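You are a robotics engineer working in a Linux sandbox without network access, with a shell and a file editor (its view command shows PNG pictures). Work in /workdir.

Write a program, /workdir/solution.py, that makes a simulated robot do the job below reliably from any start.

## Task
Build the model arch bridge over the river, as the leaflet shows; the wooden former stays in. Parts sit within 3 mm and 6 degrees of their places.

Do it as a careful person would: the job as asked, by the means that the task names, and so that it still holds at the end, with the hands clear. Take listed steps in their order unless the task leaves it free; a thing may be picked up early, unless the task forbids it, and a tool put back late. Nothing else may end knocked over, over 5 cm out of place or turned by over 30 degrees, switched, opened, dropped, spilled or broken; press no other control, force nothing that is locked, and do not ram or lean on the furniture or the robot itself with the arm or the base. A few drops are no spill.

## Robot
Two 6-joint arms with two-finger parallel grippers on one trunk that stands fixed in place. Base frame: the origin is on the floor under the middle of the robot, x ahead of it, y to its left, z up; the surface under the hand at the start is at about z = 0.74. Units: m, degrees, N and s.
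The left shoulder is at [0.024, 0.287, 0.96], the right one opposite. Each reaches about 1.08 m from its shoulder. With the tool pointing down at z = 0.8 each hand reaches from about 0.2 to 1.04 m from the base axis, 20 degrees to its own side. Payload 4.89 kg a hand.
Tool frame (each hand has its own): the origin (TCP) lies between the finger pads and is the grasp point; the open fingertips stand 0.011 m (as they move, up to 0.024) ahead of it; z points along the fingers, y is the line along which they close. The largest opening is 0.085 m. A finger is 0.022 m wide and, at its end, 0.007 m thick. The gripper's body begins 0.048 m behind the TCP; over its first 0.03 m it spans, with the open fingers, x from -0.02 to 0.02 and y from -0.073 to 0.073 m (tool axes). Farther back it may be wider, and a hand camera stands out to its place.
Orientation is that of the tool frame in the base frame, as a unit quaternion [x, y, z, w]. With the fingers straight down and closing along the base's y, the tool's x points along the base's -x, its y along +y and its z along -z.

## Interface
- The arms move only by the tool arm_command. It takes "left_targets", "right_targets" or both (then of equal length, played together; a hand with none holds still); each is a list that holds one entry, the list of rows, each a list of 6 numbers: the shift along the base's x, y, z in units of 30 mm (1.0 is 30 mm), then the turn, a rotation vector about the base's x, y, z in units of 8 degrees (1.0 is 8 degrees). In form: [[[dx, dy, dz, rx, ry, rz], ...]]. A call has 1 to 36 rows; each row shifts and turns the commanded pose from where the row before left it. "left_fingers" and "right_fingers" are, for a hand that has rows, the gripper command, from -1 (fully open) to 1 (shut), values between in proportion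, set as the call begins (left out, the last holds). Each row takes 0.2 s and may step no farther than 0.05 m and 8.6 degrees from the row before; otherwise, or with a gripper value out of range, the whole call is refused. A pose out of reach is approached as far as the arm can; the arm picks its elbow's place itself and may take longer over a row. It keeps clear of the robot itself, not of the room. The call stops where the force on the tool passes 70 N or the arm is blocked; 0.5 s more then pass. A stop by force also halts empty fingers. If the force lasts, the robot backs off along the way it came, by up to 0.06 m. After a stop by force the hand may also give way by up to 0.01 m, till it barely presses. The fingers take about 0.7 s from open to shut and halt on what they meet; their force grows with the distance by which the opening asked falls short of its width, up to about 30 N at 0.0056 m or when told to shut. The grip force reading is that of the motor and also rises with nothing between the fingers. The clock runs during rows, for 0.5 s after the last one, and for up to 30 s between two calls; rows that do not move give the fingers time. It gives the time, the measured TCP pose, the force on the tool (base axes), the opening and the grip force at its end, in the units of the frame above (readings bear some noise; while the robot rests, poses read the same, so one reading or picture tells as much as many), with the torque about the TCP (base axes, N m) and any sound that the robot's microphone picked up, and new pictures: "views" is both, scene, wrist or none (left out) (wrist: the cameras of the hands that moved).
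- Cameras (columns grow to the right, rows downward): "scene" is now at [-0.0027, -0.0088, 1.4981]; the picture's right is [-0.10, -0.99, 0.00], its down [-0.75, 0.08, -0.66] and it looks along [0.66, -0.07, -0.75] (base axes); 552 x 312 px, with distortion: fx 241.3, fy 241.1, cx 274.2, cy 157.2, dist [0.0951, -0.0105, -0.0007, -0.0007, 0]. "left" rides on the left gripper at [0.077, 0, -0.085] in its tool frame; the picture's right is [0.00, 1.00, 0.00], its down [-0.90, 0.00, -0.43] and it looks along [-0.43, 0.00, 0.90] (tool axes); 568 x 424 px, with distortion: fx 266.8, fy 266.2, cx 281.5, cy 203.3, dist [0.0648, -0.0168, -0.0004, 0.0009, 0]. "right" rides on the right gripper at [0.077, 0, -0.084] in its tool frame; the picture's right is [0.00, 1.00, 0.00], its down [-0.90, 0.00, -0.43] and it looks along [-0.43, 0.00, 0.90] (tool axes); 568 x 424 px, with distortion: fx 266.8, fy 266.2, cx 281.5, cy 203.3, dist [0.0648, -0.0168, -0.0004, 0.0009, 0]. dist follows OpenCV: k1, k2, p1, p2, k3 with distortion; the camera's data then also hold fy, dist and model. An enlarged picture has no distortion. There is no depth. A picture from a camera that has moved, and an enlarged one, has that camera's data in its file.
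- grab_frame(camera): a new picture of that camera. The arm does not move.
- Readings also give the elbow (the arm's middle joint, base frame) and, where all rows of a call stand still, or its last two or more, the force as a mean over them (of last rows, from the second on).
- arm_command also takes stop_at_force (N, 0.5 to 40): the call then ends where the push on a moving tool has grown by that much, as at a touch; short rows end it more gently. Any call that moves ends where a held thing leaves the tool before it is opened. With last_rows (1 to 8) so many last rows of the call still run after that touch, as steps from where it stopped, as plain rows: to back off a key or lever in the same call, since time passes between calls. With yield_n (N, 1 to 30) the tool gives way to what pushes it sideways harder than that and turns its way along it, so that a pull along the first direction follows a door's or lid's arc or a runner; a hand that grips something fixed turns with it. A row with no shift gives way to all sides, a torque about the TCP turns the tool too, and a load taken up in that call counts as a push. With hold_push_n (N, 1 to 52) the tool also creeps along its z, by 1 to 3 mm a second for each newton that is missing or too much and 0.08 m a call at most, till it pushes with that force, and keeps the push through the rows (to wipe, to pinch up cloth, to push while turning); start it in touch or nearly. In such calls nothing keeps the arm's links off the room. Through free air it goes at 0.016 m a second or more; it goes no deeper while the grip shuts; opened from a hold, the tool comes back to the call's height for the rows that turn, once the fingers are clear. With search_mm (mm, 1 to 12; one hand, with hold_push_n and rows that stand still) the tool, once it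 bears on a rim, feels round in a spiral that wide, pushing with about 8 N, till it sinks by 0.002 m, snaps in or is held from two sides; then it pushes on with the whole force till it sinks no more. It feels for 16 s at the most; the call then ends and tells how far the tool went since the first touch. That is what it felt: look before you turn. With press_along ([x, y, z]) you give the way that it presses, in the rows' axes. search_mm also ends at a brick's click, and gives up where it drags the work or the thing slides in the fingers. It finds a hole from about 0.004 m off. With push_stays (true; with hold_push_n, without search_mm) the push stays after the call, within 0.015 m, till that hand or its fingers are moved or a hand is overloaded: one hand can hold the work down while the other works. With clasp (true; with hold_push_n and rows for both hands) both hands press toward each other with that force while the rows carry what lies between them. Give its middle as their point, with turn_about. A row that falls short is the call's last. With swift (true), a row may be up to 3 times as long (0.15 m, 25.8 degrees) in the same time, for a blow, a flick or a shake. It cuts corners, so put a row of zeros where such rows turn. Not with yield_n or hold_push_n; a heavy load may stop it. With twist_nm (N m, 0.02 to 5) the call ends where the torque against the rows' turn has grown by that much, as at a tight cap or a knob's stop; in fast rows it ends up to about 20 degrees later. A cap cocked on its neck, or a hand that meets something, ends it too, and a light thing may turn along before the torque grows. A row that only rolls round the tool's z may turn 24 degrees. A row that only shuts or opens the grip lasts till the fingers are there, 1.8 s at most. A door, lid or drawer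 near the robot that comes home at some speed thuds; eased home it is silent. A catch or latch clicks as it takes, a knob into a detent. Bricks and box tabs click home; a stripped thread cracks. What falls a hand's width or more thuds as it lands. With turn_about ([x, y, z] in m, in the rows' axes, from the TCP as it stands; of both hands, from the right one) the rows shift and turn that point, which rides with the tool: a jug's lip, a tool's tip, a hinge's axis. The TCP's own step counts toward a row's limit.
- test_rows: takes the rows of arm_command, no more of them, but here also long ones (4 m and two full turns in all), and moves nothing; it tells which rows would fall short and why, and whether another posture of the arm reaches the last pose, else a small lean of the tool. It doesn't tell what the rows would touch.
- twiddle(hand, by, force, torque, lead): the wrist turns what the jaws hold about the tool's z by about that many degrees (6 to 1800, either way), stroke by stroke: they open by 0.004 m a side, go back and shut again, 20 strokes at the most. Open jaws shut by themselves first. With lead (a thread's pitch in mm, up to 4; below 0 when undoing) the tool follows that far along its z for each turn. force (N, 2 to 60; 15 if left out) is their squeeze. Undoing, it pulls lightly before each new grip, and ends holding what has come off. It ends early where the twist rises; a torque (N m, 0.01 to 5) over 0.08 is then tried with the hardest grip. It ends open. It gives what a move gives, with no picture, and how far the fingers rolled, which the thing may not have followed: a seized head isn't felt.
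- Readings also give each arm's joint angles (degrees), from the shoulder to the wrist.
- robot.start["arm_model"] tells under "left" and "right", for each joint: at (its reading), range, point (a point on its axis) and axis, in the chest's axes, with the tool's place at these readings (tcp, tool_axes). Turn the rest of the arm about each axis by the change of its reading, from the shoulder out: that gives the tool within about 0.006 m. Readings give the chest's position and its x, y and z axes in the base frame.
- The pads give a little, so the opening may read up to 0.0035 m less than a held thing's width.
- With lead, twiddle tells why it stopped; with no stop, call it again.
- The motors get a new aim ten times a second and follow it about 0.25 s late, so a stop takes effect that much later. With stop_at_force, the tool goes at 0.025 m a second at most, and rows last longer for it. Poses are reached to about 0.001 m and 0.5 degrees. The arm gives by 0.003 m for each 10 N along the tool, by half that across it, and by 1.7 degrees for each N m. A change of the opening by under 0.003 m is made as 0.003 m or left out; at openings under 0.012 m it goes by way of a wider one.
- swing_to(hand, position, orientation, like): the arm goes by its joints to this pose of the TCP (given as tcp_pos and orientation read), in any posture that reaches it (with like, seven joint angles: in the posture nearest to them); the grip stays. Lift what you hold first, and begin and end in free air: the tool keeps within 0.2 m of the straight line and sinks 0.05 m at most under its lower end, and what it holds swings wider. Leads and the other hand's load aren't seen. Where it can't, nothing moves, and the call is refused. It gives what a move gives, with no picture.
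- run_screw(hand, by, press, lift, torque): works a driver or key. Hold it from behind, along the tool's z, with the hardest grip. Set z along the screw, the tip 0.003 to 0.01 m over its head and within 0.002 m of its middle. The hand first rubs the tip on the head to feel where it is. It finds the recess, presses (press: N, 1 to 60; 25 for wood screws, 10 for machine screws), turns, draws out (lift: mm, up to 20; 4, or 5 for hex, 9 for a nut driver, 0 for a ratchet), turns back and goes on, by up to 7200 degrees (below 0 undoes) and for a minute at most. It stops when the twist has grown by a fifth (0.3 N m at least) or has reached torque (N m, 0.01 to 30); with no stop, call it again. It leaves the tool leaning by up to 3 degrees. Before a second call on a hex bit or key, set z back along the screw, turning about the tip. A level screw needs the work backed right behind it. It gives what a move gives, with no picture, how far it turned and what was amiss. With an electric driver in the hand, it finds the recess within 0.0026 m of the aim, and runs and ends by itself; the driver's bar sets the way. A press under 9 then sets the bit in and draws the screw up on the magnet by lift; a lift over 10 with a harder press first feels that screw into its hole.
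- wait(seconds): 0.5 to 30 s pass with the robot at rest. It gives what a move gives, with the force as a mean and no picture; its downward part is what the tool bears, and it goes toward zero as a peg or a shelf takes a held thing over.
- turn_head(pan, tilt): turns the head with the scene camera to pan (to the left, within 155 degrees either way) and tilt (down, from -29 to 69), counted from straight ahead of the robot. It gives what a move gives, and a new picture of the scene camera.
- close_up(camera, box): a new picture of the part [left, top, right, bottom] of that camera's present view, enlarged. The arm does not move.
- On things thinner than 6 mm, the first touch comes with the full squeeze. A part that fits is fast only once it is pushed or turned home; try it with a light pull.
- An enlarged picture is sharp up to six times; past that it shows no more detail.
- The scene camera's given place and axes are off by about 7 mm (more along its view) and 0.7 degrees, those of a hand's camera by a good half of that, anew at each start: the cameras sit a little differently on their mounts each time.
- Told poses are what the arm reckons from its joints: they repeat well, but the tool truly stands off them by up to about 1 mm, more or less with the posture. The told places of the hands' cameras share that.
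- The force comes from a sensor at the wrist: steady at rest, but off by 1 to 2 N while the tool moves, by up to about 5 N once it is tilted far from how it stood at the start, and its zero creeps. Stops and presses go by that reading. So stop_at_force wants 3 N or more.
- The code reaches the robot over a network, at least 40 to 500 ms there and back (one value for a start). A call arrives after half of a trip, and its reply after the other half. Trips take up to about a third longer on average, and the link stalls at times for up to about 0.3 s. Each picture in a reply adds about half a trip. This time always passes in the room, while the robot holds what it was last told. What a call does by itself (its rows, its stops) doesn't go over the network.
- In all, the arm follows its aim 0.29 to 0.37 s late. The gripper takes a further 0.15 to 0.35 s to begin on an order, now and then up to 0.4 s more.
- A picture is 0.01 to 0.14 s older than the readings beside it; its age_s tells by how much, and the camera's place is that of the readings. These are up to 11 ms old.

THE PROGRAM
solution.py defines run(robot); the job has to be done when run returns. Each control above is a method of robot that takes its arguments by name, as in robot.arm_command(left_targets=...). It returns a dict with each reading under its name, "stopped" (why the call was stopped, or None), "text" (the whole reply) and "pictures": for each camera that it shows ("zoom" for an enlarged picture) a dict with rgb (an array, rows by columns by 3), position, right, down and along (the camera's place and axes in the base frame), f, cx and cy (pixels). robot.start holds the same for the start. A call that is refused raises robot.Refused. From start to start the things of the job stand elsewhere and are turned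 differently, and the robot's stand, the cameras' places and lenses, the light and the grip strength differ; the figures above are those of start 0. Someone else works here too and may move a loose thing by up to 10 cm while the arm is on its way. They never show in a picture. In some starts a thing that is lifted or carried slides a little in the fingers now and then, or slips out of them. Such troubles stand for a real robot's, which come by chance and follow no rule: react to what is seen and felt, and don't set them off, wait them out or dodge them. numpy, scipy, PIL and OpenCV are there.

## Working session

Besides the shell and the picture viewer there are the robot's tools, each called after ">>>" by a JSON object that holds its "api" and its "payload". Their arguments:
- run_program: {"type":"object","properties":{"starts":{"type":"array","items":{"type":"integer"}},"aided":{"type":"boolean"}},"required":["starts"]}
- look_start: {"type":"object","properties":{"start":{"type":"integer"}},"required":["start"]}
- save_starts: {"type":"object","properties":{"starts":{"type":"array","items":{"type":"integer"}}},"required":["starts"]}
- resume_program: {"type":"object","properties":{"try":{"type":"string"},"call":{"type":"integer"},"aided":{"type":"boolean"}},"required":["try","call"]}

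Start 0 reads:
clock: 0.0
left_tcp_pos: [0.5402, 0.1525, 0.9775]
left_orientation: [0.0, 1.0, 0.0, 0.001]
left_wrist_force: [0.0, 0.0, 0.0]
left_torque: [0.0, 0.0, 0.0]
left_opening: 0.0853
left_finger_force: 0.0
left_joint angles: [15.0, 10.1, 0.0, 103.9, 114.1, 90.0, 15.0]
left_elbow: [0.1302, 0.394, 1.378]
right_tcp_pos: [0.6393, -0.443, 1.0756]
right_orientation: [0.001, 1.0, 0.0, 0.0]
right_wrist_force: [0.0, 0.0, 0.0]
right_torque: [0.0, 0.0, 0.0]
right_opening: 0.0853
right_finger_force: 0.0
right_joint angles: [-15.6, 10.4, 0.0, 88.5, 98.9, 90.0, -15.5]
right_elbow: [0.136, -0.4339, 1.3778]
chest position: [0.0001, 0.0002, 0.9599]
chest axes: [[1.0, -0.0002, 0.0], [0.0002, 1.0, 0.0], [0.0, 0.0, 1.0]]
head pan, tilt: [-6.0, 48.5]
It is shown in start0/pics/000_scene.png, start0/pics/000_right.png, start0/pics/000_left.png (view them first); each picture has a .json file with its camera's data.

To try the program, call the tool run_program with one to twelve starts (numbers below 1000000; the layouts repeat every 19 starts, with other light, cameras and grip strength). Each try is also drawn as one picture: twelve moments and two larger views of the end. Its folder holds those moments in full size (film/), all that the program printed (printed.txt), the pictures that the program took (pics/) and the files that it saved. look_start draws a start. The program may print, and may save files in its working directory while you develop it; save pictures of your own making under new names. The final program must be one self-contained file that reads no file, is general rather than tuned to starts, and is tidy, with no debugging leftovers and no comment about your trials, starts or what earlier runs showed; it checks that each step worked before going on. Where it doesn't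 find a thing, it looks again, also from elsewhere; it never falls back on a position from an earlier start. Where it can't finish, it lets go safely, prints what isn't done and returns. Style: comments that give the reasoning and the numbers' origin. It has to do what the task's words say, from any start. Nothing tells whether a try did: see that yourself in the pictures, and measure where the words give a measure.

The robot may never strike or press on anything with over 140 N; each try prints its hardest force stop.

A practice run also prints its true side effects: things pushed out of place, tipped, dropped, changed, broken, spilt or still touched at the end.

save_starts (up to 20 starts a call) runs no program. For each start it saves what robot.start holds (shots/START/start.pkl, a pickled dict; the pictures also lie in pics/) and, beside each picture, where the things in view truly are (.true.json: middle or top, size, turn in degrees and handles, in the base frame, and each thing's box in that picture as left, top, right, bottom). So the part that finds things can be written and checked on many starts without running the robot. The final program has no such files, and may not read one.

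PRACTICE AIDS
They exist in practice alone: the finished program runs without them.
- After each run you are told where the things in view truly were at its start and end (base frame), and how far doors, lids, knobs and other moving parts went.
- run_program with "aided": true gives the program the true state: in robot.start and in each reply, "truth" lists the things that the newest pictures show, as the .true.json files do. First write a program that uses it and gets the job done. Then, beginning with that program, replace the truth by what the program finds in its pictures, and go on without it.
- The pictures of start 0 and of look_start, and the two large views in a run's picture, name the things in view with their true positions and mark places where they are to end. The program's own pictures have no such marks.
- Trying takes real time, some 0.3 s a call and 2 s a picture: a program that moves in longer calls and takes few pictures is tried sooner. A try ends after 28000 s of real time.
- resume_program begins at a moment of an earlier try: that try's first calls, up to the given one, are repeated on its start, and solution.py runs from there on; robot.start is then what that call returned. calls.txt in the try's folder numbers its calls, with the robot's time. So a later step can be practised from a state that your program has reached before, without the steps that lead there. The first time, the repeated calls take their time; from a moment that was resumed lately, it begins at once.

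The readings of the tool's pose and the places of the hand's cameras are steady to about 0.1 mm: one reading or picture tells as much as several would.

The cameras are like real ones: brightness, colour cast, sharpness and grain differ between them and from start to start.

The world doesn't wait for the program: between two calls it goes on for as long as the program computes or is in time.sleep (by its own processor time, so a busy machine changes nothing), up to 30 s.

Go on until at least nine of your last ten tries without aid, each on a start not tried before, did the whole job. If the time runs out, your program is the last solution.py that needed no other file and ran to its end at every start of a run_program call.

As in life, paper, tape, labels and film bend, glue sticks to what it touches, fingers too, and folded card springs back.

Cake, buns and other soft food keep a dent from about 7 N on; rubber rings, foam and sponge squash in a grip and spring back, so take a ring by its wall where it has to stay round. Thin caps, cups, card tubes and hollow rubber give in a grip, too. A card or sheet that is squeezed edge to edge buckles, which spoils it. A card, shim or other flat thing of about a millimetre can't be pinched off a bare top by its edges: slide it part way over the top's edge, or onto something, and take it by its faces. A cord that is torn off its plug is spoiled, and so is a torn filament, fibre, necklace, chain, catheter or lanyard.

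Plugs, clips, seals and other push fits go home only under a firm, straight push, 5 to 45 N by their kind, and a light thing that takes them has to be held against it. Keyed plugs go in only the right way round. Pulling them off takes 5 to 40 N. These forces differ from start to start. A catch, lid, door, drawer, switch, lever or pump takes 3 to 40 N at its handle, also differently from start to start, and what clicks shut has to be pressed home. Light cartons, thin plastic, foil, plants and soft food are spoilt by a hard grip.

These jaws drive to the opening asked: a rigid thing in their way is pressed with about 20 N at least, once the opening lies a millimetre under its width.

```bash
cd /workdir; ls -laR . | head -50; cat start0/pics/*.json; nproc; python3 -c "import cv2, scipy, numpy; print(cv2.__version__, scipy.__version__, numpy.__version__)"; python3 --version
```

```text
.:
total 16
drwxr-xr-x  4 agent agent 4096 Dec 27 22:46 .
drwxr-xr-x 22 root  root  4096 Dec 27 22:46 ..
drwxr-xr-x  2 agent agent 4096 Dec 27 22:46 pics
drwxr-xr-x  3 agent agent 4096 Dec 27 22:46 start0

./pics:
total 8
drwxr-xr-x 2 agent agent 4096 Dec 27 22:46 .
drwxr-xr-x 4 agent agent 4096 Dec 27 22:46 ..

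./start0:
total 12
drwxr-xr-x 3 agent agent 4096 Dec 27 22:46 .
drwxr-xr-x 4 agent agent 4096 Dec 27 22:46 ..
drwxr-xr-x 2 agent agent 4096 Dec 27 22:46 pics

./start0/pics:
total 952
drwxr-xr-x 2 agent agent   4096 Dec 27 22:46 .
drwxr-xr-x 3 agent agent   4096 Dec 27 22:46 ..
-rw-r--r-- 1 agent agent    268 Jan  1  1970 000_left.json
-rw-r--r-- 1 agent agent 365368 Jan  1  1970 000_left.png
-rw-r--r-- 1 agent agent    274 Jan  1  1970 000_right.json
-rw-r--r-- 1 agent agent 307102 Jan  1  1970 000_right.png
-rw-r--r-- 1 agent agent    281 Jan  1  1970 000_scene.json
-rw-r--r-- 1 agent agent 277747 Jan  1  1970 000_scene.png
{"position": [0.4648, 0.152, 1.062], "right": [0.0005, 1.0, -0.0008], "down": [0.902, 0.0, 0.4317], "along": [0.4317, -0.0009, -0.902], "f": 266.8, "cx": 281.5, "cy": 203.3, "fy": 266.2, "dist": [0.0648, -0.0168, -0.0004, 0.0009, 0], "model": "radial", "age_s": 0.051}{"position": [0.561, -0.4422, 1.1598], "right": [0.0017, 1.0, 0.0002], "down": [0.9027, -0.0017, 0.4302], "along": [0.4302, -0.0005, -0.9027], "f": 266.8, "cx": 281.5, "cy": 203.3, "fy": 266.2, "dist": [0.0648, -0.0168, -0.0004, 0.0009, 0], "model": "radial", "age_s": 0.04}{"position": [-0.0027, -0.0088, 1.4981], "right": [-0.1049, -0.9945, 0.0], "down": [-0.7451, 0.0786, -0.6623], "along": [0.6586, -0.0694, -0.7493], "f": 241.3, "cx": 274.2, "cy": 157.2, "fy": 241.1, "dist": [0.0951, -0.0105, -0.0007, -0.0007, 0], "model": "radial", "age_s": 0.026}2
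4.12.0 1.16.1 2.3.5
Python 3.13.15
```

View /workdir/start0/pics/000_scene.png

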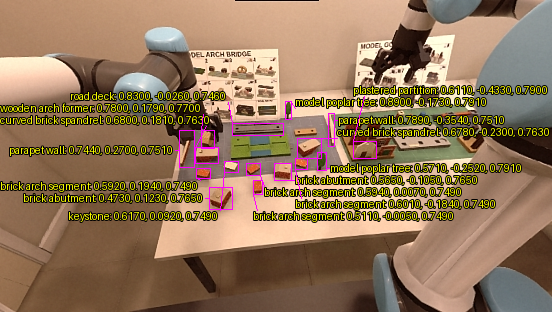

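View /workdir/start0/pics/000_right.png

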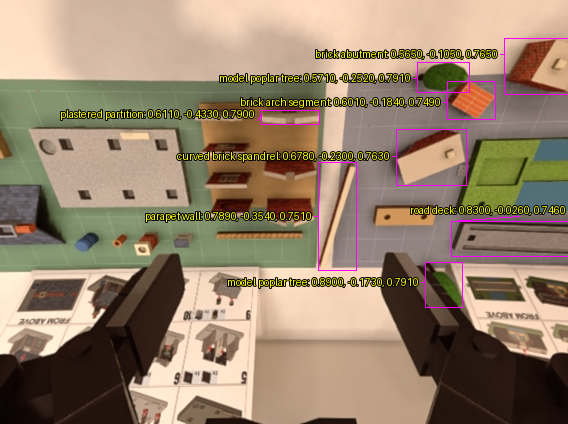

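View /workdir/start0/pics/000_left.png

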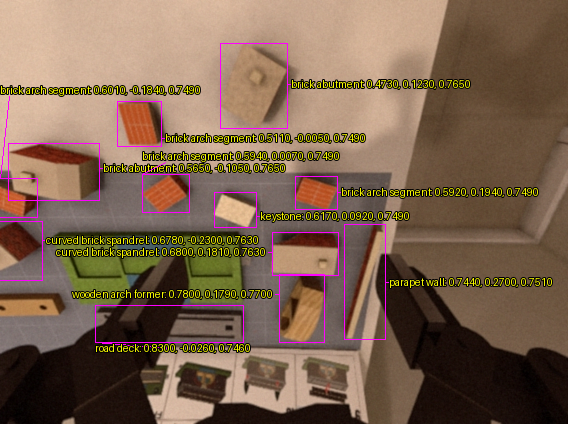

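>>> {"api": "save_starts", "payload": {"starts": [0,1,2,3,4,5,6,7,8,9,10,11,12,13,14,15,16,17,18]}}

```text
shots/0: start.pkl, pics/000_scene.true.json, pics/000_right.true.json, pics/000_left.true.json
shots/1: start.pkl, pics/000_scene.true.json, pics/000_right.true.json, pics/000_left.true.json
shots/2: start.pkl, pics/000_scene.true.json, pics/000_right.true.json, pics/000_left.true.json
shots/3: start.pkl, pics/000_scene.true.json, pics/000_right.true.json, pics/000_left.true.json
shots/4: start.pkl, pics/000_scene.true.json, pics/000_right.true.json, pics/000_left.true.json
shots/5: start.pkl, pics/000_scene.true.json, pics/000_right.true.json, pics/000_left.true.json
shots/6: start.pkl, pics/000_scene.true.json, pics/000_right.true.json, pics/000_left.true.json
shots/7: start.pkl, pics/000_scene.true.json, pics/000_right.true.json, pics/000_left.true.json
shots/8: start.pkl, pics/000_scene.true.json, pics/000_right.true.json, pics/000_left.true.json
shots/9: start.pkl, pics/000_scene.true.json, pics/000_right.true.json, pics/000_left.true.json
shots/10: start.pkl, pics/000_scene.true.json, pics/000_right.true.json, pics/000_left.true.json
shots/11: start.pkl, pics/000_scene.true.json, pics/000_right.true.json, pics/000_left.true.json
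shots/12: start.pkl, pics/000_scene.true.json, pics/000_right.true.json, pics/000_left.true.json
shots/13: start.pkl, pics/000_scene.true.json, pics/000_right.true.json, pics/000_left.true.json
shots/14: start.pkl, pics/000_scene.true.json, pics/000_right.true.json, pics/000_left.true.json
shots/15: start.pkl, pics/000_scene.true.json, pics/000_right.true.json, pics/000_left.true.json
shots/16: start.pkl, pics/000_scene.true.json, pics/000_right.true.json, pics/000_left.true.json
shots/17: start.pkl, pics/000_scene.true.json, pics/000_right.true.json, pics/000_left.true.json
shots/18: start.pkl, pics/000_scene.true.json, pics/000_right.true.json, pics/000_left.true.json
```

>>> {"api": "look_start", "payload": {"start": 1}}

```text
clock: 0.0
left_tcp_pos: [0.6917, 0.1621, 0.9779]
left_orientation: [-0.001, 1.0, 0.0, -0.001]
left_wrist_force: [0.0, 0.0, 0.0]
left_torque: [0.0, 0.0, 0.0]
left_opening: 0.0851
left_finger_force: 0.1
left_joint angles: [10.9, 27.4, 0.0, 80.1, 107.4, 90.0, 11.0]
left_elbow: [0.2511, 0.3759, 1.3369]
right_tcp_pos: [0.6402, -0.4264, 1.064]
right_orientation: [0.0, 1.0, 0.0, 0.0]
right_wrist_force: [0.0, 0.0, 0.0]
right_torque: [0.0, 0.0, 0.0]
right_opening: 0.0851
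right_finger_force: 0.1
right_joint angles: [-14.0, 10.8, 0.0, 89.8, 100.5, 90.0, -14.0]
right_elbow: [0.139, -0.4321, 1.378]
chest position: [0.0, 0.0002, 0.9602]
chest axes: [[1.0, 0.0, 0.0], [0.0, 1.0, 0.0], [0.0, 0.0, 1.0]]
head pan, tilt: [-8.8, 48.7]
pictures: runs/002_start1/pics/000_scene.png, runs/002_start1/pics/000_right.png, runs/002_start1/pics/000_left.png
```

```bash
cd /workdir; ls -R shots/0; cat shots/0/pics/000_scene.true.json; echo; python3 -c "
import pickle
s=pickle.load(open('shots/0/start.pkl','rb'))
for k,v in s.items():
    if k=='pictures':
        for c,p in v.items(): print(c,{a:(b if a!='rgb' else b.shape) for a,b in p.items()})
    else: print(k,':',v)
"
```

```text
shots/0:
pics
start.pkl

shots/0/pics:
000_left.json
000_left.png
000_left.true.json
000_right.json
000_right.png
000_right.true.json
000_scene.json
000_scene.png
000_scene.true.json
{"time_s": 0.0, "things": [{"name": "brick abutment", "centre": [0.473, 0.123, 0.765], "size": [0.06, 0.044, 0.051], "yaw": 152.0, "tilt": 0, "foot_top_z": [0.74, 0.791], "box": [209, 187, 232, 209]}, {"name": "curved brick spandrel", "centre": [0.68, 0.181, 0.763], "size": [0.084, 0.043, 0.046], "yaw": 87.0, "tilt": 0, "foot_top_z": [0.74, 0.786], "box": [195, 147, 218, 163]}, {"name": "brick abutment", "centre": [0.565, -0.105, 0.765], "size": [0.06, 0.044, 0.051], "yaw": -105.0, "tilt": 0, "foot_top_z": [0.74, 0.791], "box": [274, 163, 291, 180]}, {"name": "curved brick spandrel", "centre": [0.678, -0.23, 0.763], "size": [0.084, 0.043, 0.046], "yaw": 115.0, "tilt": 0, "foot_top_z": [0.74, 0.786], "box": [297, 138, 321, 158]}, {"name": "wooden arch former", "centre": [0.78, 0.179, 0.77], "size": [0.099, 0.032, 0.06], "yaw": -20.0, "tilt": 0, "foot_top_z": [0.74, 0.8], "box": [201, 130, 214, 148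]}, {"name": "brick arch segment", "centre": [0.594, 0.007, 0.749], "size": [0.031, 0.043, 0.018], "yaw": 33.0, "tilt": 0, "foot_top_z": [0.74, 0.758], "box": [246, 163, 260, 175]}, {"name": "brick arch segment", "centre": [0.601, -0.184, 0.749], "size": [0.031, 0.043, 0.018], "yaw": 153.0, "tilt": 0, "foot_top_z": [0.74, 0.758], "box": [295, 158, 307, 169]}, {"name": "brick arch segment", "centre": [0.511, -0.005, 0.749], "size": [0.031, 0.043, 0.018], "yaw": -88.0, "tilt": 0, "foot_top_z": [0.74, 0.758], "box": [253, 180, 262, 194]}, {"name": "brick arch segment", "centre": [0.592, 0.194, 0.749], "size": [0.031, 0.043, 0.018], "yaw": 162.0, "tilt": 0, "foot_top_z": [0.74, 0.758], "box": [196, 168, 210, 178]}, {"name": "keystone", "centre": [0.617, 0.092, 0.749], "size": [0.031, 0.046, 0.018], "yaw": -25.0, "tilt": 0, "foot_top_z": [0.74, 0.758], "box": [224, 161, 238, 172]}, {"name": "road deck", "centre": [0.83, -0.026, 0.746], "size": [0.224, 0.055, 0.012], "yaw": -93.0, "tilt": 0, "foot_top_z": [0.74, 0.752], "box": [232, 123, 283, 135]}, {"name": "parapet wall", "centre": [0.744, 0.27, 0.751], "size": [0.2, 0.009, 0.022], "yaw": -6.0, "tilt": 0, "foot_top_z": [0.74, 0.762], "box": [179, 130, 194, 167]}, {"name": "parapet wall", "centre": [0.789, -0.354, 0.751], "size": [0.2, 0.009, 0.022], "yaw": -11.0, "tilt": 0, "foot_top_z": [0.74, 0.762], "box": [328, 113, 334, 146]}, {"name": "model poplar tree", "centre": [0.89, -0.173, 0.791], "size": [0.03, 0.03, 0.102], "yaw": 177.0, "tilt": 0, "foot_top_z": [0.74, 0.842], "box": [285, 101, 291, 119]}, {"name": "model poplar tree", "centre": [0.571, -0.252, 0.791], "size": [0.03, 0.03, 0.102], "yaw": 131.0, "tilt": 0, "foot_top_z": [0.74, 0.842], "box": [317, 152, 326, 170]}, {"name": "plastered partition", "centre": [0.611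, -0.433, 0.79], "size": [0.071, 0.006, 0.092], "yaw": -90.0, "tilt": 0, "foot_top_z": [0.744, 0.836], "box": [353, 141, 376, 158]}]}
stopped : None
text : clock: 0.0
left_tcp_pos: [0.5402, 0.1525, 0.9775]
left_orientation: [0.0, 1.0, 0.0, 0.001]
left_wrist_force: [0.0, 0.0, 0.0]
left_torque: [0.0, 0.0, 0.0]
left_opening: 0.0853
left_finger_force: 0.0
left_joint angles: [15.0, 10.1, 0.0, 103.9, 114.1, 90.0, 15.0]
left_elbow: [0.1302, 0.394, 1.378]
right_tcp_pos: [0.6393, -0.443, 1.0756]
right_orientation: [0.001, 1.0, 0.0, 0.0]
right_wrist_force: [0.0, 0.0, 0.0]
right_torque: [0.0, 0.0, 0.0]
right_opening: 0.0853
right_finger_force: 0.0
right_joint angles: [-15.6, 10.4, 0.0, 88.5, 98.9, 90.0, -15.5]
right_elbow: [0.136, -0.4339, 1.3778]
chest position: [0.0001, 0.0002, 0.9599]
chest axes: [[1.0, -0.0002, 0.0], [0.0002, 1.0, 0.0], [0.0, 0.0, 1.0]]
head pan, tilt: [-6.0, 48.5]
clock : 0.0
left_tcp_pos : [0.5402, 0.1525, 0.9775]
left_orientation : [0.0, 1.0, 0.0, 0.001]
left_wrist_force : [0.0, 0.0, 0.0]
left_torque : [0.0, 0.0, 0.0]
left_opening : 0.0853
left_finger_force : 0.0
left_joint angles : [15.0, 10.1, 0.0, 103.9, 114.1, 90.0, 15.0]
left_elbow : [0.1302, 0.394, 1.378]
right_tcp_pos : [0.6393, -0.443, 1.0756]
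right_orientation : [0.001, 1.0, 0.0, 0.0]
right_wrist_force : [0.0, 0.0, 0.0]
right_torque : [0.0, 0.0, 0.0]
right_opening : 0.0853
right_finger_force : 0.0
right_joint angles : [-15.6, 10.4, 0.0, 88.5, 98.9, 90.0, -15.5]
right_elbow : [0.136, -0.4339, 1.3778]
chest position : [0.0001, 0.0002, 0.9599]
chest axes : [[1.0, -0.0002, 0.0], [0.0002, 1.0, 0.0], [0.0, 0.0, 1.0]]
head pan, tilt : [-6.0, 48.5]
scene {'position': array([-0.0027, -0.0088,  1.4981]), 'right': array([-0.1049, -0.9945,  0.    ]), 'down': array([-0.7451,  0.0786, -0.6623]), 'along': array([ 0.6586, -0.0694, -0.7493]), 'f': 241.3, 'cx': 274.2, 'cy': 157.2, 'fy': 241.1, 'dist': array([ 0.0951, -0.0105, -0.0007, -0.0007,  0.    ]), 'model': 'radial', 'age_s': 0.026, 'rgb': (312, 552, 3)}
right {'position': array([ 0.561 , -0.4422,  1.1598]), 'right': array([1.7e-03, 1.0e+00, 2.0e-04]), 'down': array([ 0.9027, -0.0017,  0.4302]), 'along': array([ 4.302e-01, -5.000e-04, -9.027e-01]), 'f': 266.8, 'cx': 281.5, 'cy': 203.3, 'fy': 266.2, 'dist': array([ 0.0648, -0.0168, -0.0004,  0.0009,  0.    ]), 'model': 'radial', 'age_s': 0.04, 'rgb': (424, 568, 3)}
left {'position': array([0.4648, 0.152 , 1.062 ]), 'right': array([ 5.e-04,  1.e+00, -8.e-04]), 'down': array([0.902 , 0.    , 0.4317]), 'along': array([ 4.317e-01, -9.000e-04, -9.020e-01]), 'f': 266.8, 'cx': 281.5, 'cy': 203.3, 'fy': 266.2, 'dist': array([ 0.0648, -0.0168, -0.0004,  0.0009,  0.    ]), 'model': 'radial', 'age_s': 0.051, 'rgb': (424, 568, 3)}
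arm_model : {'left': {'at': [15.0, 10.06, 0.0, 103.9, 114.09, 90.0, 14.99], 'range': [[-170.0, 170.0], [-95.0, 112.0], [0.0, 0.0], [2.0, 164.0], [-66.0, 273.0], [-170.0, 170.0], [-175.0, 175.0]], 'point': [[0.06, 0.42, 0.0], [0.0243, 0.2867, 0.0], [0.0243, 0.2867, 0.0], [0.1299, 0.394, 0.4185], [0.4759, 0.3013, 0.2593], [0.443, 0.1786, 0.2593], [0.5398, 0.1527, 0.1595]], 'axis': [[0.0, 0.0, -1.0], [0.2589, 0.9659, 0.0], [0.0, 0.0, 0.0], [0.2589, 0.9659, 0.0], [-0.2589, -0.9659, 0.0], [0.9659, -0.2589, 0.0024], [-0.0023, 0.0006, 1.0]], 'slides': [False, False, False, False, False, False, False], 'tcp': [0.5402, 0.1526, 0.0175], 'tool_axes': [[-1.0, 0.0001, -0.0023], [0.0001, 1.0, -0.0006], [0.0023, -0.0006, -1.0]]}, 'right': {'at': [-15.62, 10.41, 0.0, 88.45, 98.89, 89.97, -15.54], 'range': [[-170.0, 170.0], [-95.0, 112.0], [0.0, 0.0], [2.0, 164.0], [-66.0, 273.0], [-170.0, 170.0], [-175.0, 175.0]], 'point': [[0.06, -0.42, 0.0], [0.0972, -0.2871, 0.0], [0.0972, -0.2871, 0.0], [0.1359, -0.4339, 0.418], [0.5089, -0.5382, 0.3576], [0.5431, -0.4159, 0.3576], [0.6394, -0.4428, 0.2577]], 'axis': [[0.0, 0.0, 1.0], [0.2692, 0.9631, 0.0], [0.0, 0.0, 0.0], [0.2692, 0.9631, 0.0], [-0.2692, -0.9631, 0.0], [-0.9631, 0.2692, -0.0005], [0.0006, 0.0003, -1.0]], 'slides': [False, False, False, False, False, False, False], 'tcp': [0.6395, -0.4428, 0.1156], 'tool_axes': [[-1.0, 0.0013, -0.0006], [0.0013, 1.0, 0.0003], [0.0006, 0.0003, -1.0]]}}
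```

View /workdir/runs/002_start1/pics/000_scene.png

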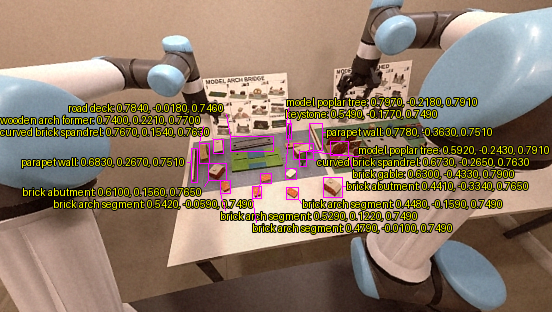

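```bash
cd /workdir; cat > solution.py <<'EOF'
import numpy as np
from PIL import Image
def run(robot):
    print(robot.start.keys())
    print(robot.start.get('truth'))
    # move the left arm away
    r=robot.arm_command(left_targets=[[[0,1,0.5,0,0,0]]*8], views='scene')
    print(r['text'])
    for i,b in enumerate([[175,40,290,125],[180,45,235,85],[228,45,283,85],[180,80,235,120],[228,80,283,120],[180,115,260,175],[250,115,340,185],[225,128,300,168]]):
        r=robot.close_up(camera='scene',box=b)
        p=r['pictures']['zoom']
        print({k:(v if k!='rgb' else v.shape) for k,v in p.items()})
        print(r['text'])
        Image.fromarray(p['rgb']).save(f'z{i}.png')
EOF
```

```text
(no output)
```

>>> {"api": "run_program", "payload": {"starts": [0], "aided": true}}

```text
start 0: the program ran to its end; ended at 5 s after 9 calls; force stops 0; side effects: none; picture: runs/003_start0/film.png
truly, at the start (base frame, m): brick abutment middle [0.473, 0.123, 0.765], turned 152.0 degrees; curved brick spandrel middle [0.68, 0.181, 0.763], turned 87.0 degrees; brick abutment middle [0.565, -0.105, 0.765], turned -105.0 degrees; curved brick spandrel middle [0.678, -0.23, 0.763], turned 115.0 degrees; wooden arch former middle [0.78, 0.179, 0.77], turned -20.0 degrees; brick arch segment middle [0.594, 0.007, 0.749], turned 33.0 degrees; brick arch segment middle [0.601, -0.184, 0.749], turned 153.0 degrees; brick arch segment middle [0.511, -0.005, 0.749], turned -88.0 degrees; brick arch segment middle [0.592, 0.194, 0.749], turned 162.0 degrees; keystone middle [0.617, 0.092, 0.749], turned -25.0 degrees; road deck middle [0.83, -0.026, 0.746], turned -93.0 degrees; parapet wall middle [0.744, 0.27, 0.751], turned -6.0 degrees; parapet wall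 middle [0.789, -0.354, 0.751], turned -11.0 degrees; model poplar tree middle [0.89, -0.173, 0.791], turned 177.0 degrees; model poplar tree middle [0.571, -0.252, 0.791], turned 131.0 degrees; plastered partition middle [0.611, -0.433, 0.79], turned -90.0 degrees
truly, at the end (base frame, m): brick abutment middle [0.473, 0.123, 0.765], turned 152.0 degrees; curved brick spandrel middle [0.68, 0.181, 0.763], turned 87.0 degrees; brick abutment middle [0.565, -0.105, 0.765], turned -105.0 degrees; curved brick spandrel middle [0.678, -0.23, 0.763], turned 115.0 degrees; wooden arch former middle [0.78, 0.179, 0.77], turned -20.0 degrees; brick arch segment middle [0.594, 0.007, 0.749], turned 33.0 degrees; brick arch segment middle [0.601, -0.184, 0.749], turned 153.0 degrees; brick arch segment middle [0.511, -0.005, 0.749], turned -88.0 degrees; brick arch segment middle [0.592, 0.194, 0.749], turned 162.0 degrees; keystone middle [0.617, 0.092, 0.749], turned -25.0 degrees; road deck middle [0.83, -0.026, 0.746], turned -93.0 degrees; parapet wall middle [0.744, 0.27, 0.751], turned -6.0 degrees; parapet wall middle [0.789, -0.354, 0.751], turned -11.0 degrees; model poplar tree middle [0.89, -0.173, 0.791], turned 177.0 degrees; model poplar tree middle [0.571, -0.252, 0.791], turned 131.0 degrees; plastered partition middle [0.611, -0.433, 0.79], turned -90.0 degrees
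0, 0.0], [0.0, 0.0, 1.0]]
head pan, tilt: [-6.0, 48.5]
{'position': array([-0.0027, -0.0088,  1.4981]), 'right': array([-0.1047, -0.9945,  0.    ]), 'down': array([-0.7451,  0.0784, -0.6623]), 'along': array([ 0.6586, -0.0693, -0.7493]), 'f': 913.5, 'cx': 430.5, 'cy': 434.3, 'age_s': 0.053, 'rgb': (315, 552, 3)}
3.79 times; it has an f, cx and cy of its own
{'position': array([-0.0027, -0.0088,  1.4981]), 'right': array([-0.1047, -0.9945,  0.    ]), 'down': array([-0.7451,  0.0784, -0.6623]), 'along': array([ 0.6586, -0.0693, -0.7493]), 'f': 1938.8, 'cx': 799.7, 'cy': 882.1, 'age_s': 0.04, 'rgb': (315, 552, 3)}
8.03 times; it has an f, cx and cy of its own
{'position': array([-0.0027, -0.0088,  1.4981]), 'right': array([-0.1047, -0.9945,  0.    ]), 'down': array([-0.7451,  0.0784, -0.6623]), 'along': array([ 0.6586, -0.0693, -0.7493]), 'f': 1962.0, 'cx': 425.9, 'cy': 894.5, 'age_s': 0.036, 'rgb': (315, 552, 3)}
8.13 times; it has an f, cx and cy of its own
{'position': array([-0.0027, -0.0088,  1.4981]), 'right': array([-0.1047, -0.9945,  0.    ]), 'down': array([-0.7451,  0.0784, -0.6623]), 'along': array([ 0.6586, -0.0693, -0.7493]), 'f': 1912.3, 'cx': 796.3, 'cy': 604.5, 'age_s': 0.052, 'rgb': (315, 552, 3)}
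7.92 times; it has an f, cx and cy of its own
{'position': array([-0.0027, -0.0088,  1.4981]), 'right': array([-0.1047, -0.9945,  0.    ]), 'down': array([-0.7451,  0.0784, -0.6623]), 'along': array([ 0.6586, -0.0693, -0.7493]), 'f': 1919.9, 'cx': 423.6, 'cy': 608.6, 'age_s': 0.024, 'rgb': (315, 552, 3)}
7.96 times; it has an f, cx and cy of its own
{'position': array([-0.0027, -0.0088,  1.4981]), 'right': array([-0.1047, -0.9945,  0.    ]), 'down': array([-0.7451,  0.0784, -0.6623]), 'along': array([ 0.6586, -0.0693, -0.7493]), 'f': 1266.7, 'cx': 556.6, 'cy': 220.8, 'age_s': 0.044, 'rgb': (315, 552, 3)}
5.25 times; it has an f, cx and cy of its own
{'position': array([-0.0027, -0.0088,  1.4981]), 'right': array([-0.1047, -0.9945,  0.    ]), 'down': array([-0.7451,  0.0784, -0.6623]), 'along': array([ 0.6586, -0.0693, -0.7493]), 'f': 1086.1, 'cx': 183.1, 'cy': 189.3, 'age_s': 0.05, 'rgb': (315, 552, 3)}
4.50 times; it has an f, cx and cy of its own
{'position': array([-0.0027, -0.0088,  1.4981]), 'right': array([-0.1047, -0.9945,  0.    ]), 'down': array([-0.7451,  0.0784, -0.6623]), 'along': array([ 0.6586, -0.0693, -0.7493]), 'f': 1782.2, 'cx': 361.4, 'cy': 225.0, 'age_s': 0.046, 'rgb': (315, 552, 3)}
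7.39 times; it has an f, cx and cy of its own
```

```bash
cd /workdir; ls -R runs/003_start0; head -c 5000 runs/003_start0/printed.txt; cat runs/003_start0/calls.txt
```

```text
runs/003_start0:
calls.txt
film
film.png
pics
printed.txt
solution.py
z0.png
z1.png
z2.png
z3.png
z4.png
z5.png
z6.png
z7.png

runs/003_start0/film:
00_0s.png
01_0s.png
02_0s.png
03_3s.png
04_3s.png
05_3s.png
06_3s.png
07_3s.png
08_3s.png
09_5s.png
10_5s.png
11_5s.png

runs/003_start0/pics:
000_left.json
000_left.png
000_right.json
000_right.png
000_scene.json
000_scene.png
001_scene.json
001_scene.png
002_zoom.json
002_zoom.png
003_zoom.json
003_zoom.png
004_zoom.json
004_zoom.png
005_zoom.json
005_zoom.png
006_zoom.json
006_zoom.png
007_zoom.json
007_zoom.png
008_zoom.json
008_zoom.png
009_zoom.json
009_zoom.png
dict_keys(['stopped', 'text', 'clock', 'left_tcp_pos', 'left_orientation', 'left_wrist_force', 'left_torque', 'left_opening', 'left_finger_force', 'left_joint angles', 'left_elbow', 'right_tcp_pos', 'right_orientation', 'right_wrist_force', 'right_torque', 'right_opening', 'right_finger_force', 'right_joint angles', 'right_elbow', 'chest position', 'chest axes', 'head pan, tilt', 'truth', 'pictures', 'arm_model'])
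[{'name': 'brick abutment', 'centre': [0.473, 0.123, 0.765], 'size': [0.06, 0.044, 0.051], 'yaw': 152.0, 'tilt': 0, 'foot_top_z': [0.74, 0.791]}, {'name': 'curved brick spandrel', 'centre': [0.68, 0.181, 0.763], 'size': [0.084, 0.043, 0.046], 'yaw': 87.0, 'tilt': 0, 'foot_top_z': [0.74, 0.786]}, {'name': 'brick abutment', 'centre': [0.565, -0.105, 0.765], 'size': [0.06, 0.044, 0.051], 'yaw': -105.0, 'tilt': 0, 'foot_top_z': [0.74, 0.791]}, {'name': 'curved brick spandrel', 'centre': [0.678, -0.23, 0.763], 'size': [0.084, 0.043, 0.046], 'yaw': 115.0, 'tilt': 0, 'foot_top_z': [0.74, 0.786]}, {'name': 'wooden arch former', 'centre': [0.78, 0.179, 0.77], 'size': [0.099, 0.032, 0.06], 'yaw': -20.0, 'tilt': 0, 'foot_top_z': [0.74, 0.8]}, {'name': 'brick arch segment', 'centre': [0.594, 0.007, 0.749], 'size': [0.031, 0.043, 0.018], 'yaw': 33.0, 'tilt': 0, 'foot_top_z': [0.74, 0.758]}, {'name': 'brick arch segment', 'centre': [0.601, -0.184, 0.749], 'size': [0.031, 0.043, 0.018], 'yaw': 153.0, 'tilt': 0, 'foot_top_z': [0.74, 0.758]}, {'name': 'brick arch segment', 'centre': [0.511, -0.005, 0.749], 'size': [0.031, 0.043, 0.018], 'yaw': -88.0, 'tilt': 0, 'foot_top_z': [0.74, 0.758]}, {'name': 'brick arch segment', 'centre': [0.592, 0.194, 0.749], 'size': [0.031, 0.043, 0.018], 'yaw': 162.0, 'tilt': 0, 'foot_top_z': [0.74, 0.758]}, {'name': 'keystone', 'centre': [0.617, 0.092, 0.749], 'size': [0.031, 0.046, 0.018], 'yaw': -25.0, 'tilt': 0, 'foot_top_z': [0.74, 0.758]}, {'name': 'road deck', 'centre': [0.83, -0.026, 0.746], 'size': [0.224, 0.055, 0.012], 'yaw': -93.0, 'tilt': 0, 'foot_top_z': [0.74, 0.752]}, {'name': 'parapet wall', 'centre': [0.744, 0.27, 0.751], 'size': [0.2, 0.009, 0.022], 'yaw': -6.0, 'tilt': 0, 'foot_top_z': [0.74, 0.762]}, {'name': 'parapet wall', 'centre': [0.789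, -0.354, 0.751], 'size': [0.2, 0.009, 0.022], 'yaw': -11.0, 'tilt': 0, 'foot_top_z': [0.74, 0.762]}, {'name': 'model poplar tree', 'centre': [0.89, -0.173, 0.791], 'size': [0.03, 0.03, 0.102], 'yaw': 177.0, 'tilt': 0, 'foot_top_z': [0.74, 0.842]}, {'name': 'model poplar tree', 'centre': [0.571, -0.252, 0.791], 'size': [0.03, 0.03, 0.102], 'yaw': 131.0, 'tilt': 0, 'foot_top_z': [0.74, 0.842]}, {'name': 'plastered partition', 'centre': [0.611, -0.433, 0.79], 'size': [0.071, 0.006, 0.092], 'yaw': -90.0, 'tilt': 0, 'foot_top_z': [0.744, 0.836]}]
clock: 3.2
left_tcp_pos: [0.5399, 0.3925, 1.0972]
left_orientation: [0.0, 1.0, 0.0, 0.001]
left_wrist_force: [0.3, 0.2, -0.3]
left_torque: [-0.02, 0.05, 0.0]
left_opening: 0.0853
left_finger_force: 0.1
left_joint angles: [-12.9, -3.8, 0.0, 100.4, 96.7, 90.0, -12.9]
left_elbow: [0.034, 0.4069, 1.3839]
right_tcp_pos: [0.6393, -0.4429, 1.0756]
right_orientation: [0.001, 1.0, 0.0, 0.0]
right_wrist_force: [0.2, -0.2, -0.5]
right_torque: [0.01, 0.02, -0.01]
right_opening: 0.0853
right_finger_force: 0.0
right_joint angles: [-15.6, 10.4, 0.0, 88.5, 98.9, 90.0, -15.5]
right_elbow: [0.136, -0.4339, 1.3778]
left joints allow a turn about the tool's z of: [160.0, -180.0]
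chest position: [0.0001, 0.0002, 0.9599]
chest axes: [[1.0, 0.0, 0.0], [0.0, 1.0, 0.0], [0.0, 0.0, 1.0]]
head pan, tilt: [-6.0, 48.5]
{'position': array([-0.0027, -0.0088,  1.4981]), 'right': array([-0.1047, -0.9945,  0.    ]), 'down': array([-0.7451,  0.0784, -0.6623]), 'along': array([ 0.6586, -0.0693, -0.7493]), 'f': 913.5, 'cx': 430.5, 'cy': 434.3, 'age_s': 0.053, 'rgb': (315, 552, 3)}
3.79 times; it has an f, cx and cy of its own
{'position': array([-0.0027, -0.0088,  1.4981]), 'right': array([-0.1047, -0.9945,  0.    ]), 'down': array([-0.7451,  0.0784, -0.6623]), 'along': array([ 0.6586, -0.0693, -0.7493]), 'f': 1938.8, 'cx': 799.7, 'cy': 882.1, 'age_s': 0.04, 'rgb': (315, 552, 3)}
8.03 times; it has an f, cx and cy of its own
{'position': array([-0.0027, -0.0088,  1.4981]), 'right': array([-0.1047, -0.9945,  0.    ]), 'down': array([-0.7451,  0.0784, -0.6623]), 'along': array([ 0.6586, -0.0693, -0.7493]), 'f': 1962.0, 'cx': 425.9, 'cy': 894.5, 'age_s': 0.036, 'rgb': (315, 552, 3)}
8.13 times; it has an f, cx and cy of its own
{'position': array([-0.0027, -0.0088,  1.4981]), 'right': array([-0.1047, -0.9945,  0.    ]), 'down': array([-0.7451,  0.0784, -0.6623]), 'along': array([ 0.6586, -0.0693, -0.7493]), 'f': 1912.3, 'cx': 796.3, 'cy': 604.5, 'age_s': 0.052, 'rgb': (315, 552, 3)}
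7.92 times; it has an f, cx and cy of its own
{'position': array([-0.0027, -0.0088,  1.4981]), 'right': array([-0.1047, -0.9945,  0.    ]), 'down': array([-0.7451,  0.0784, -0.6623]), 'along': array([ 0.6586, -0.0693, -0.7493]), 'f': 1919.9, 'cx': 421 3.2 s arm_command
2 3.4 s close_up
3 3.6 s close_up
4 3.8 s close_up
5 4.1 s close_up
6 4.3 s close_up
7 4.5 s close_up
8 4.8 s close_up
9 5.0 s close_up
```

View /workdir/runs/003_start0/film.png

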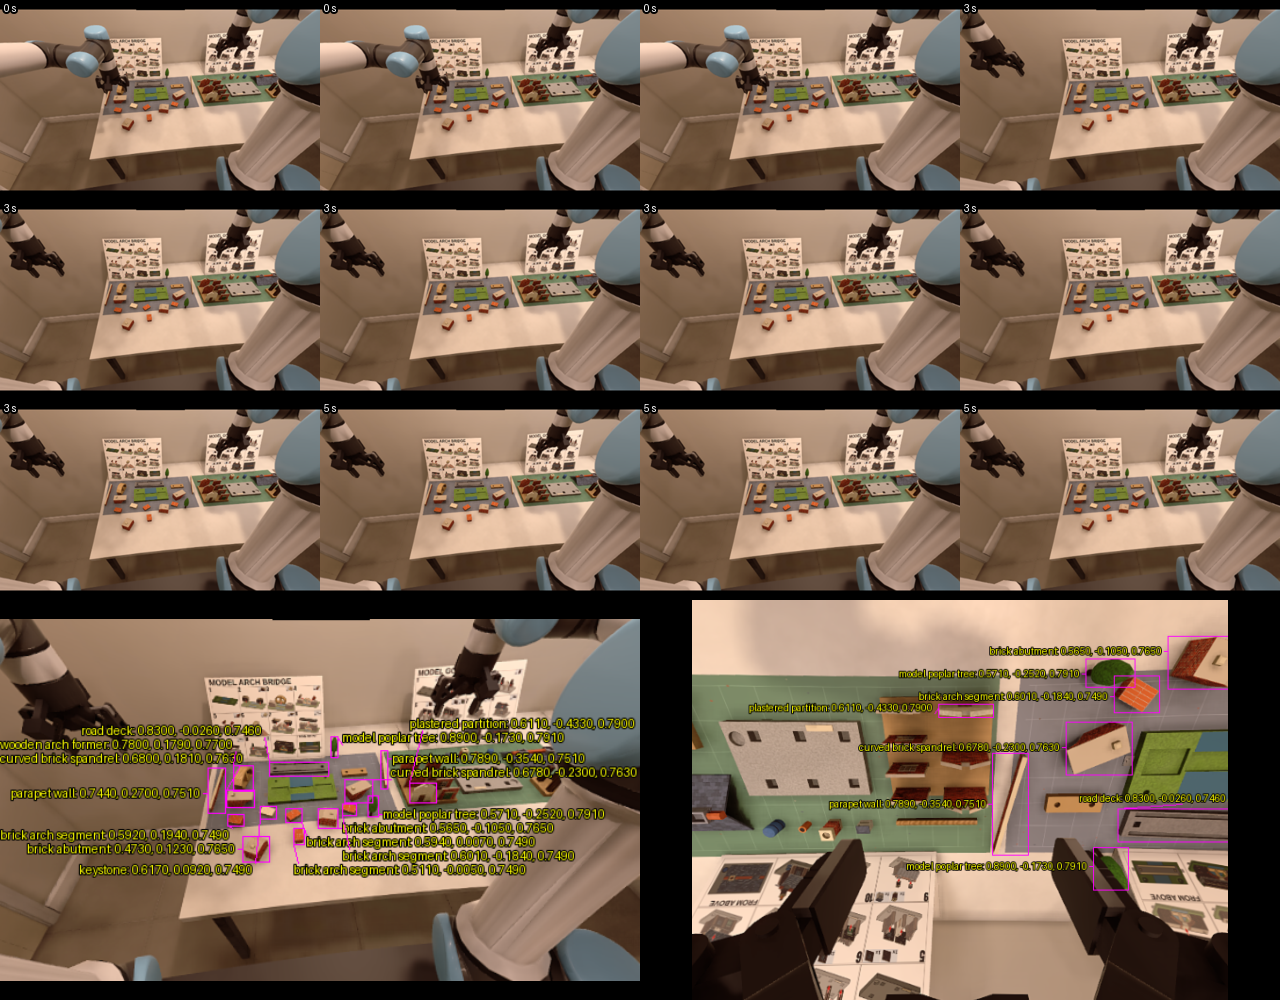

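```bash
cd /workdir; mkdir -p v; cat > mont.py <<'EOF'
import sys
from PIL import Image
def mont(files,out,cols=2,scale=1.0):
    ims=[Image.open(f).convert('RGB') for f in files]
    ims=[i.resize((int(i.width*scale),int(i.height*scale)),Image.LANCZOS) for i in ims]
    w=max(i.width for i in ims);h=max(i.height for i in ims)
    rows=(len(ims)+cols-1)//cols
    M=Image.new('RGB',(w*cols,h*rows))
    for k,i in enumerate(ims): M.paste(i,((k%cols)*w,(k//cols)*h))
    M.save(out)
if __name__=='__main__':
    mont(sys.argv[4:],sys.argv[1],int(sys.argv[2]),float(sys.argv[3]))
EOF
python3 mont.py v/a.png 2 1.4 runs/003_start0/z[1-4].png; python3 mont.py v/b.png 2 1.4 runs/003_start0/z[0567].png
```

```text
(no output)
```

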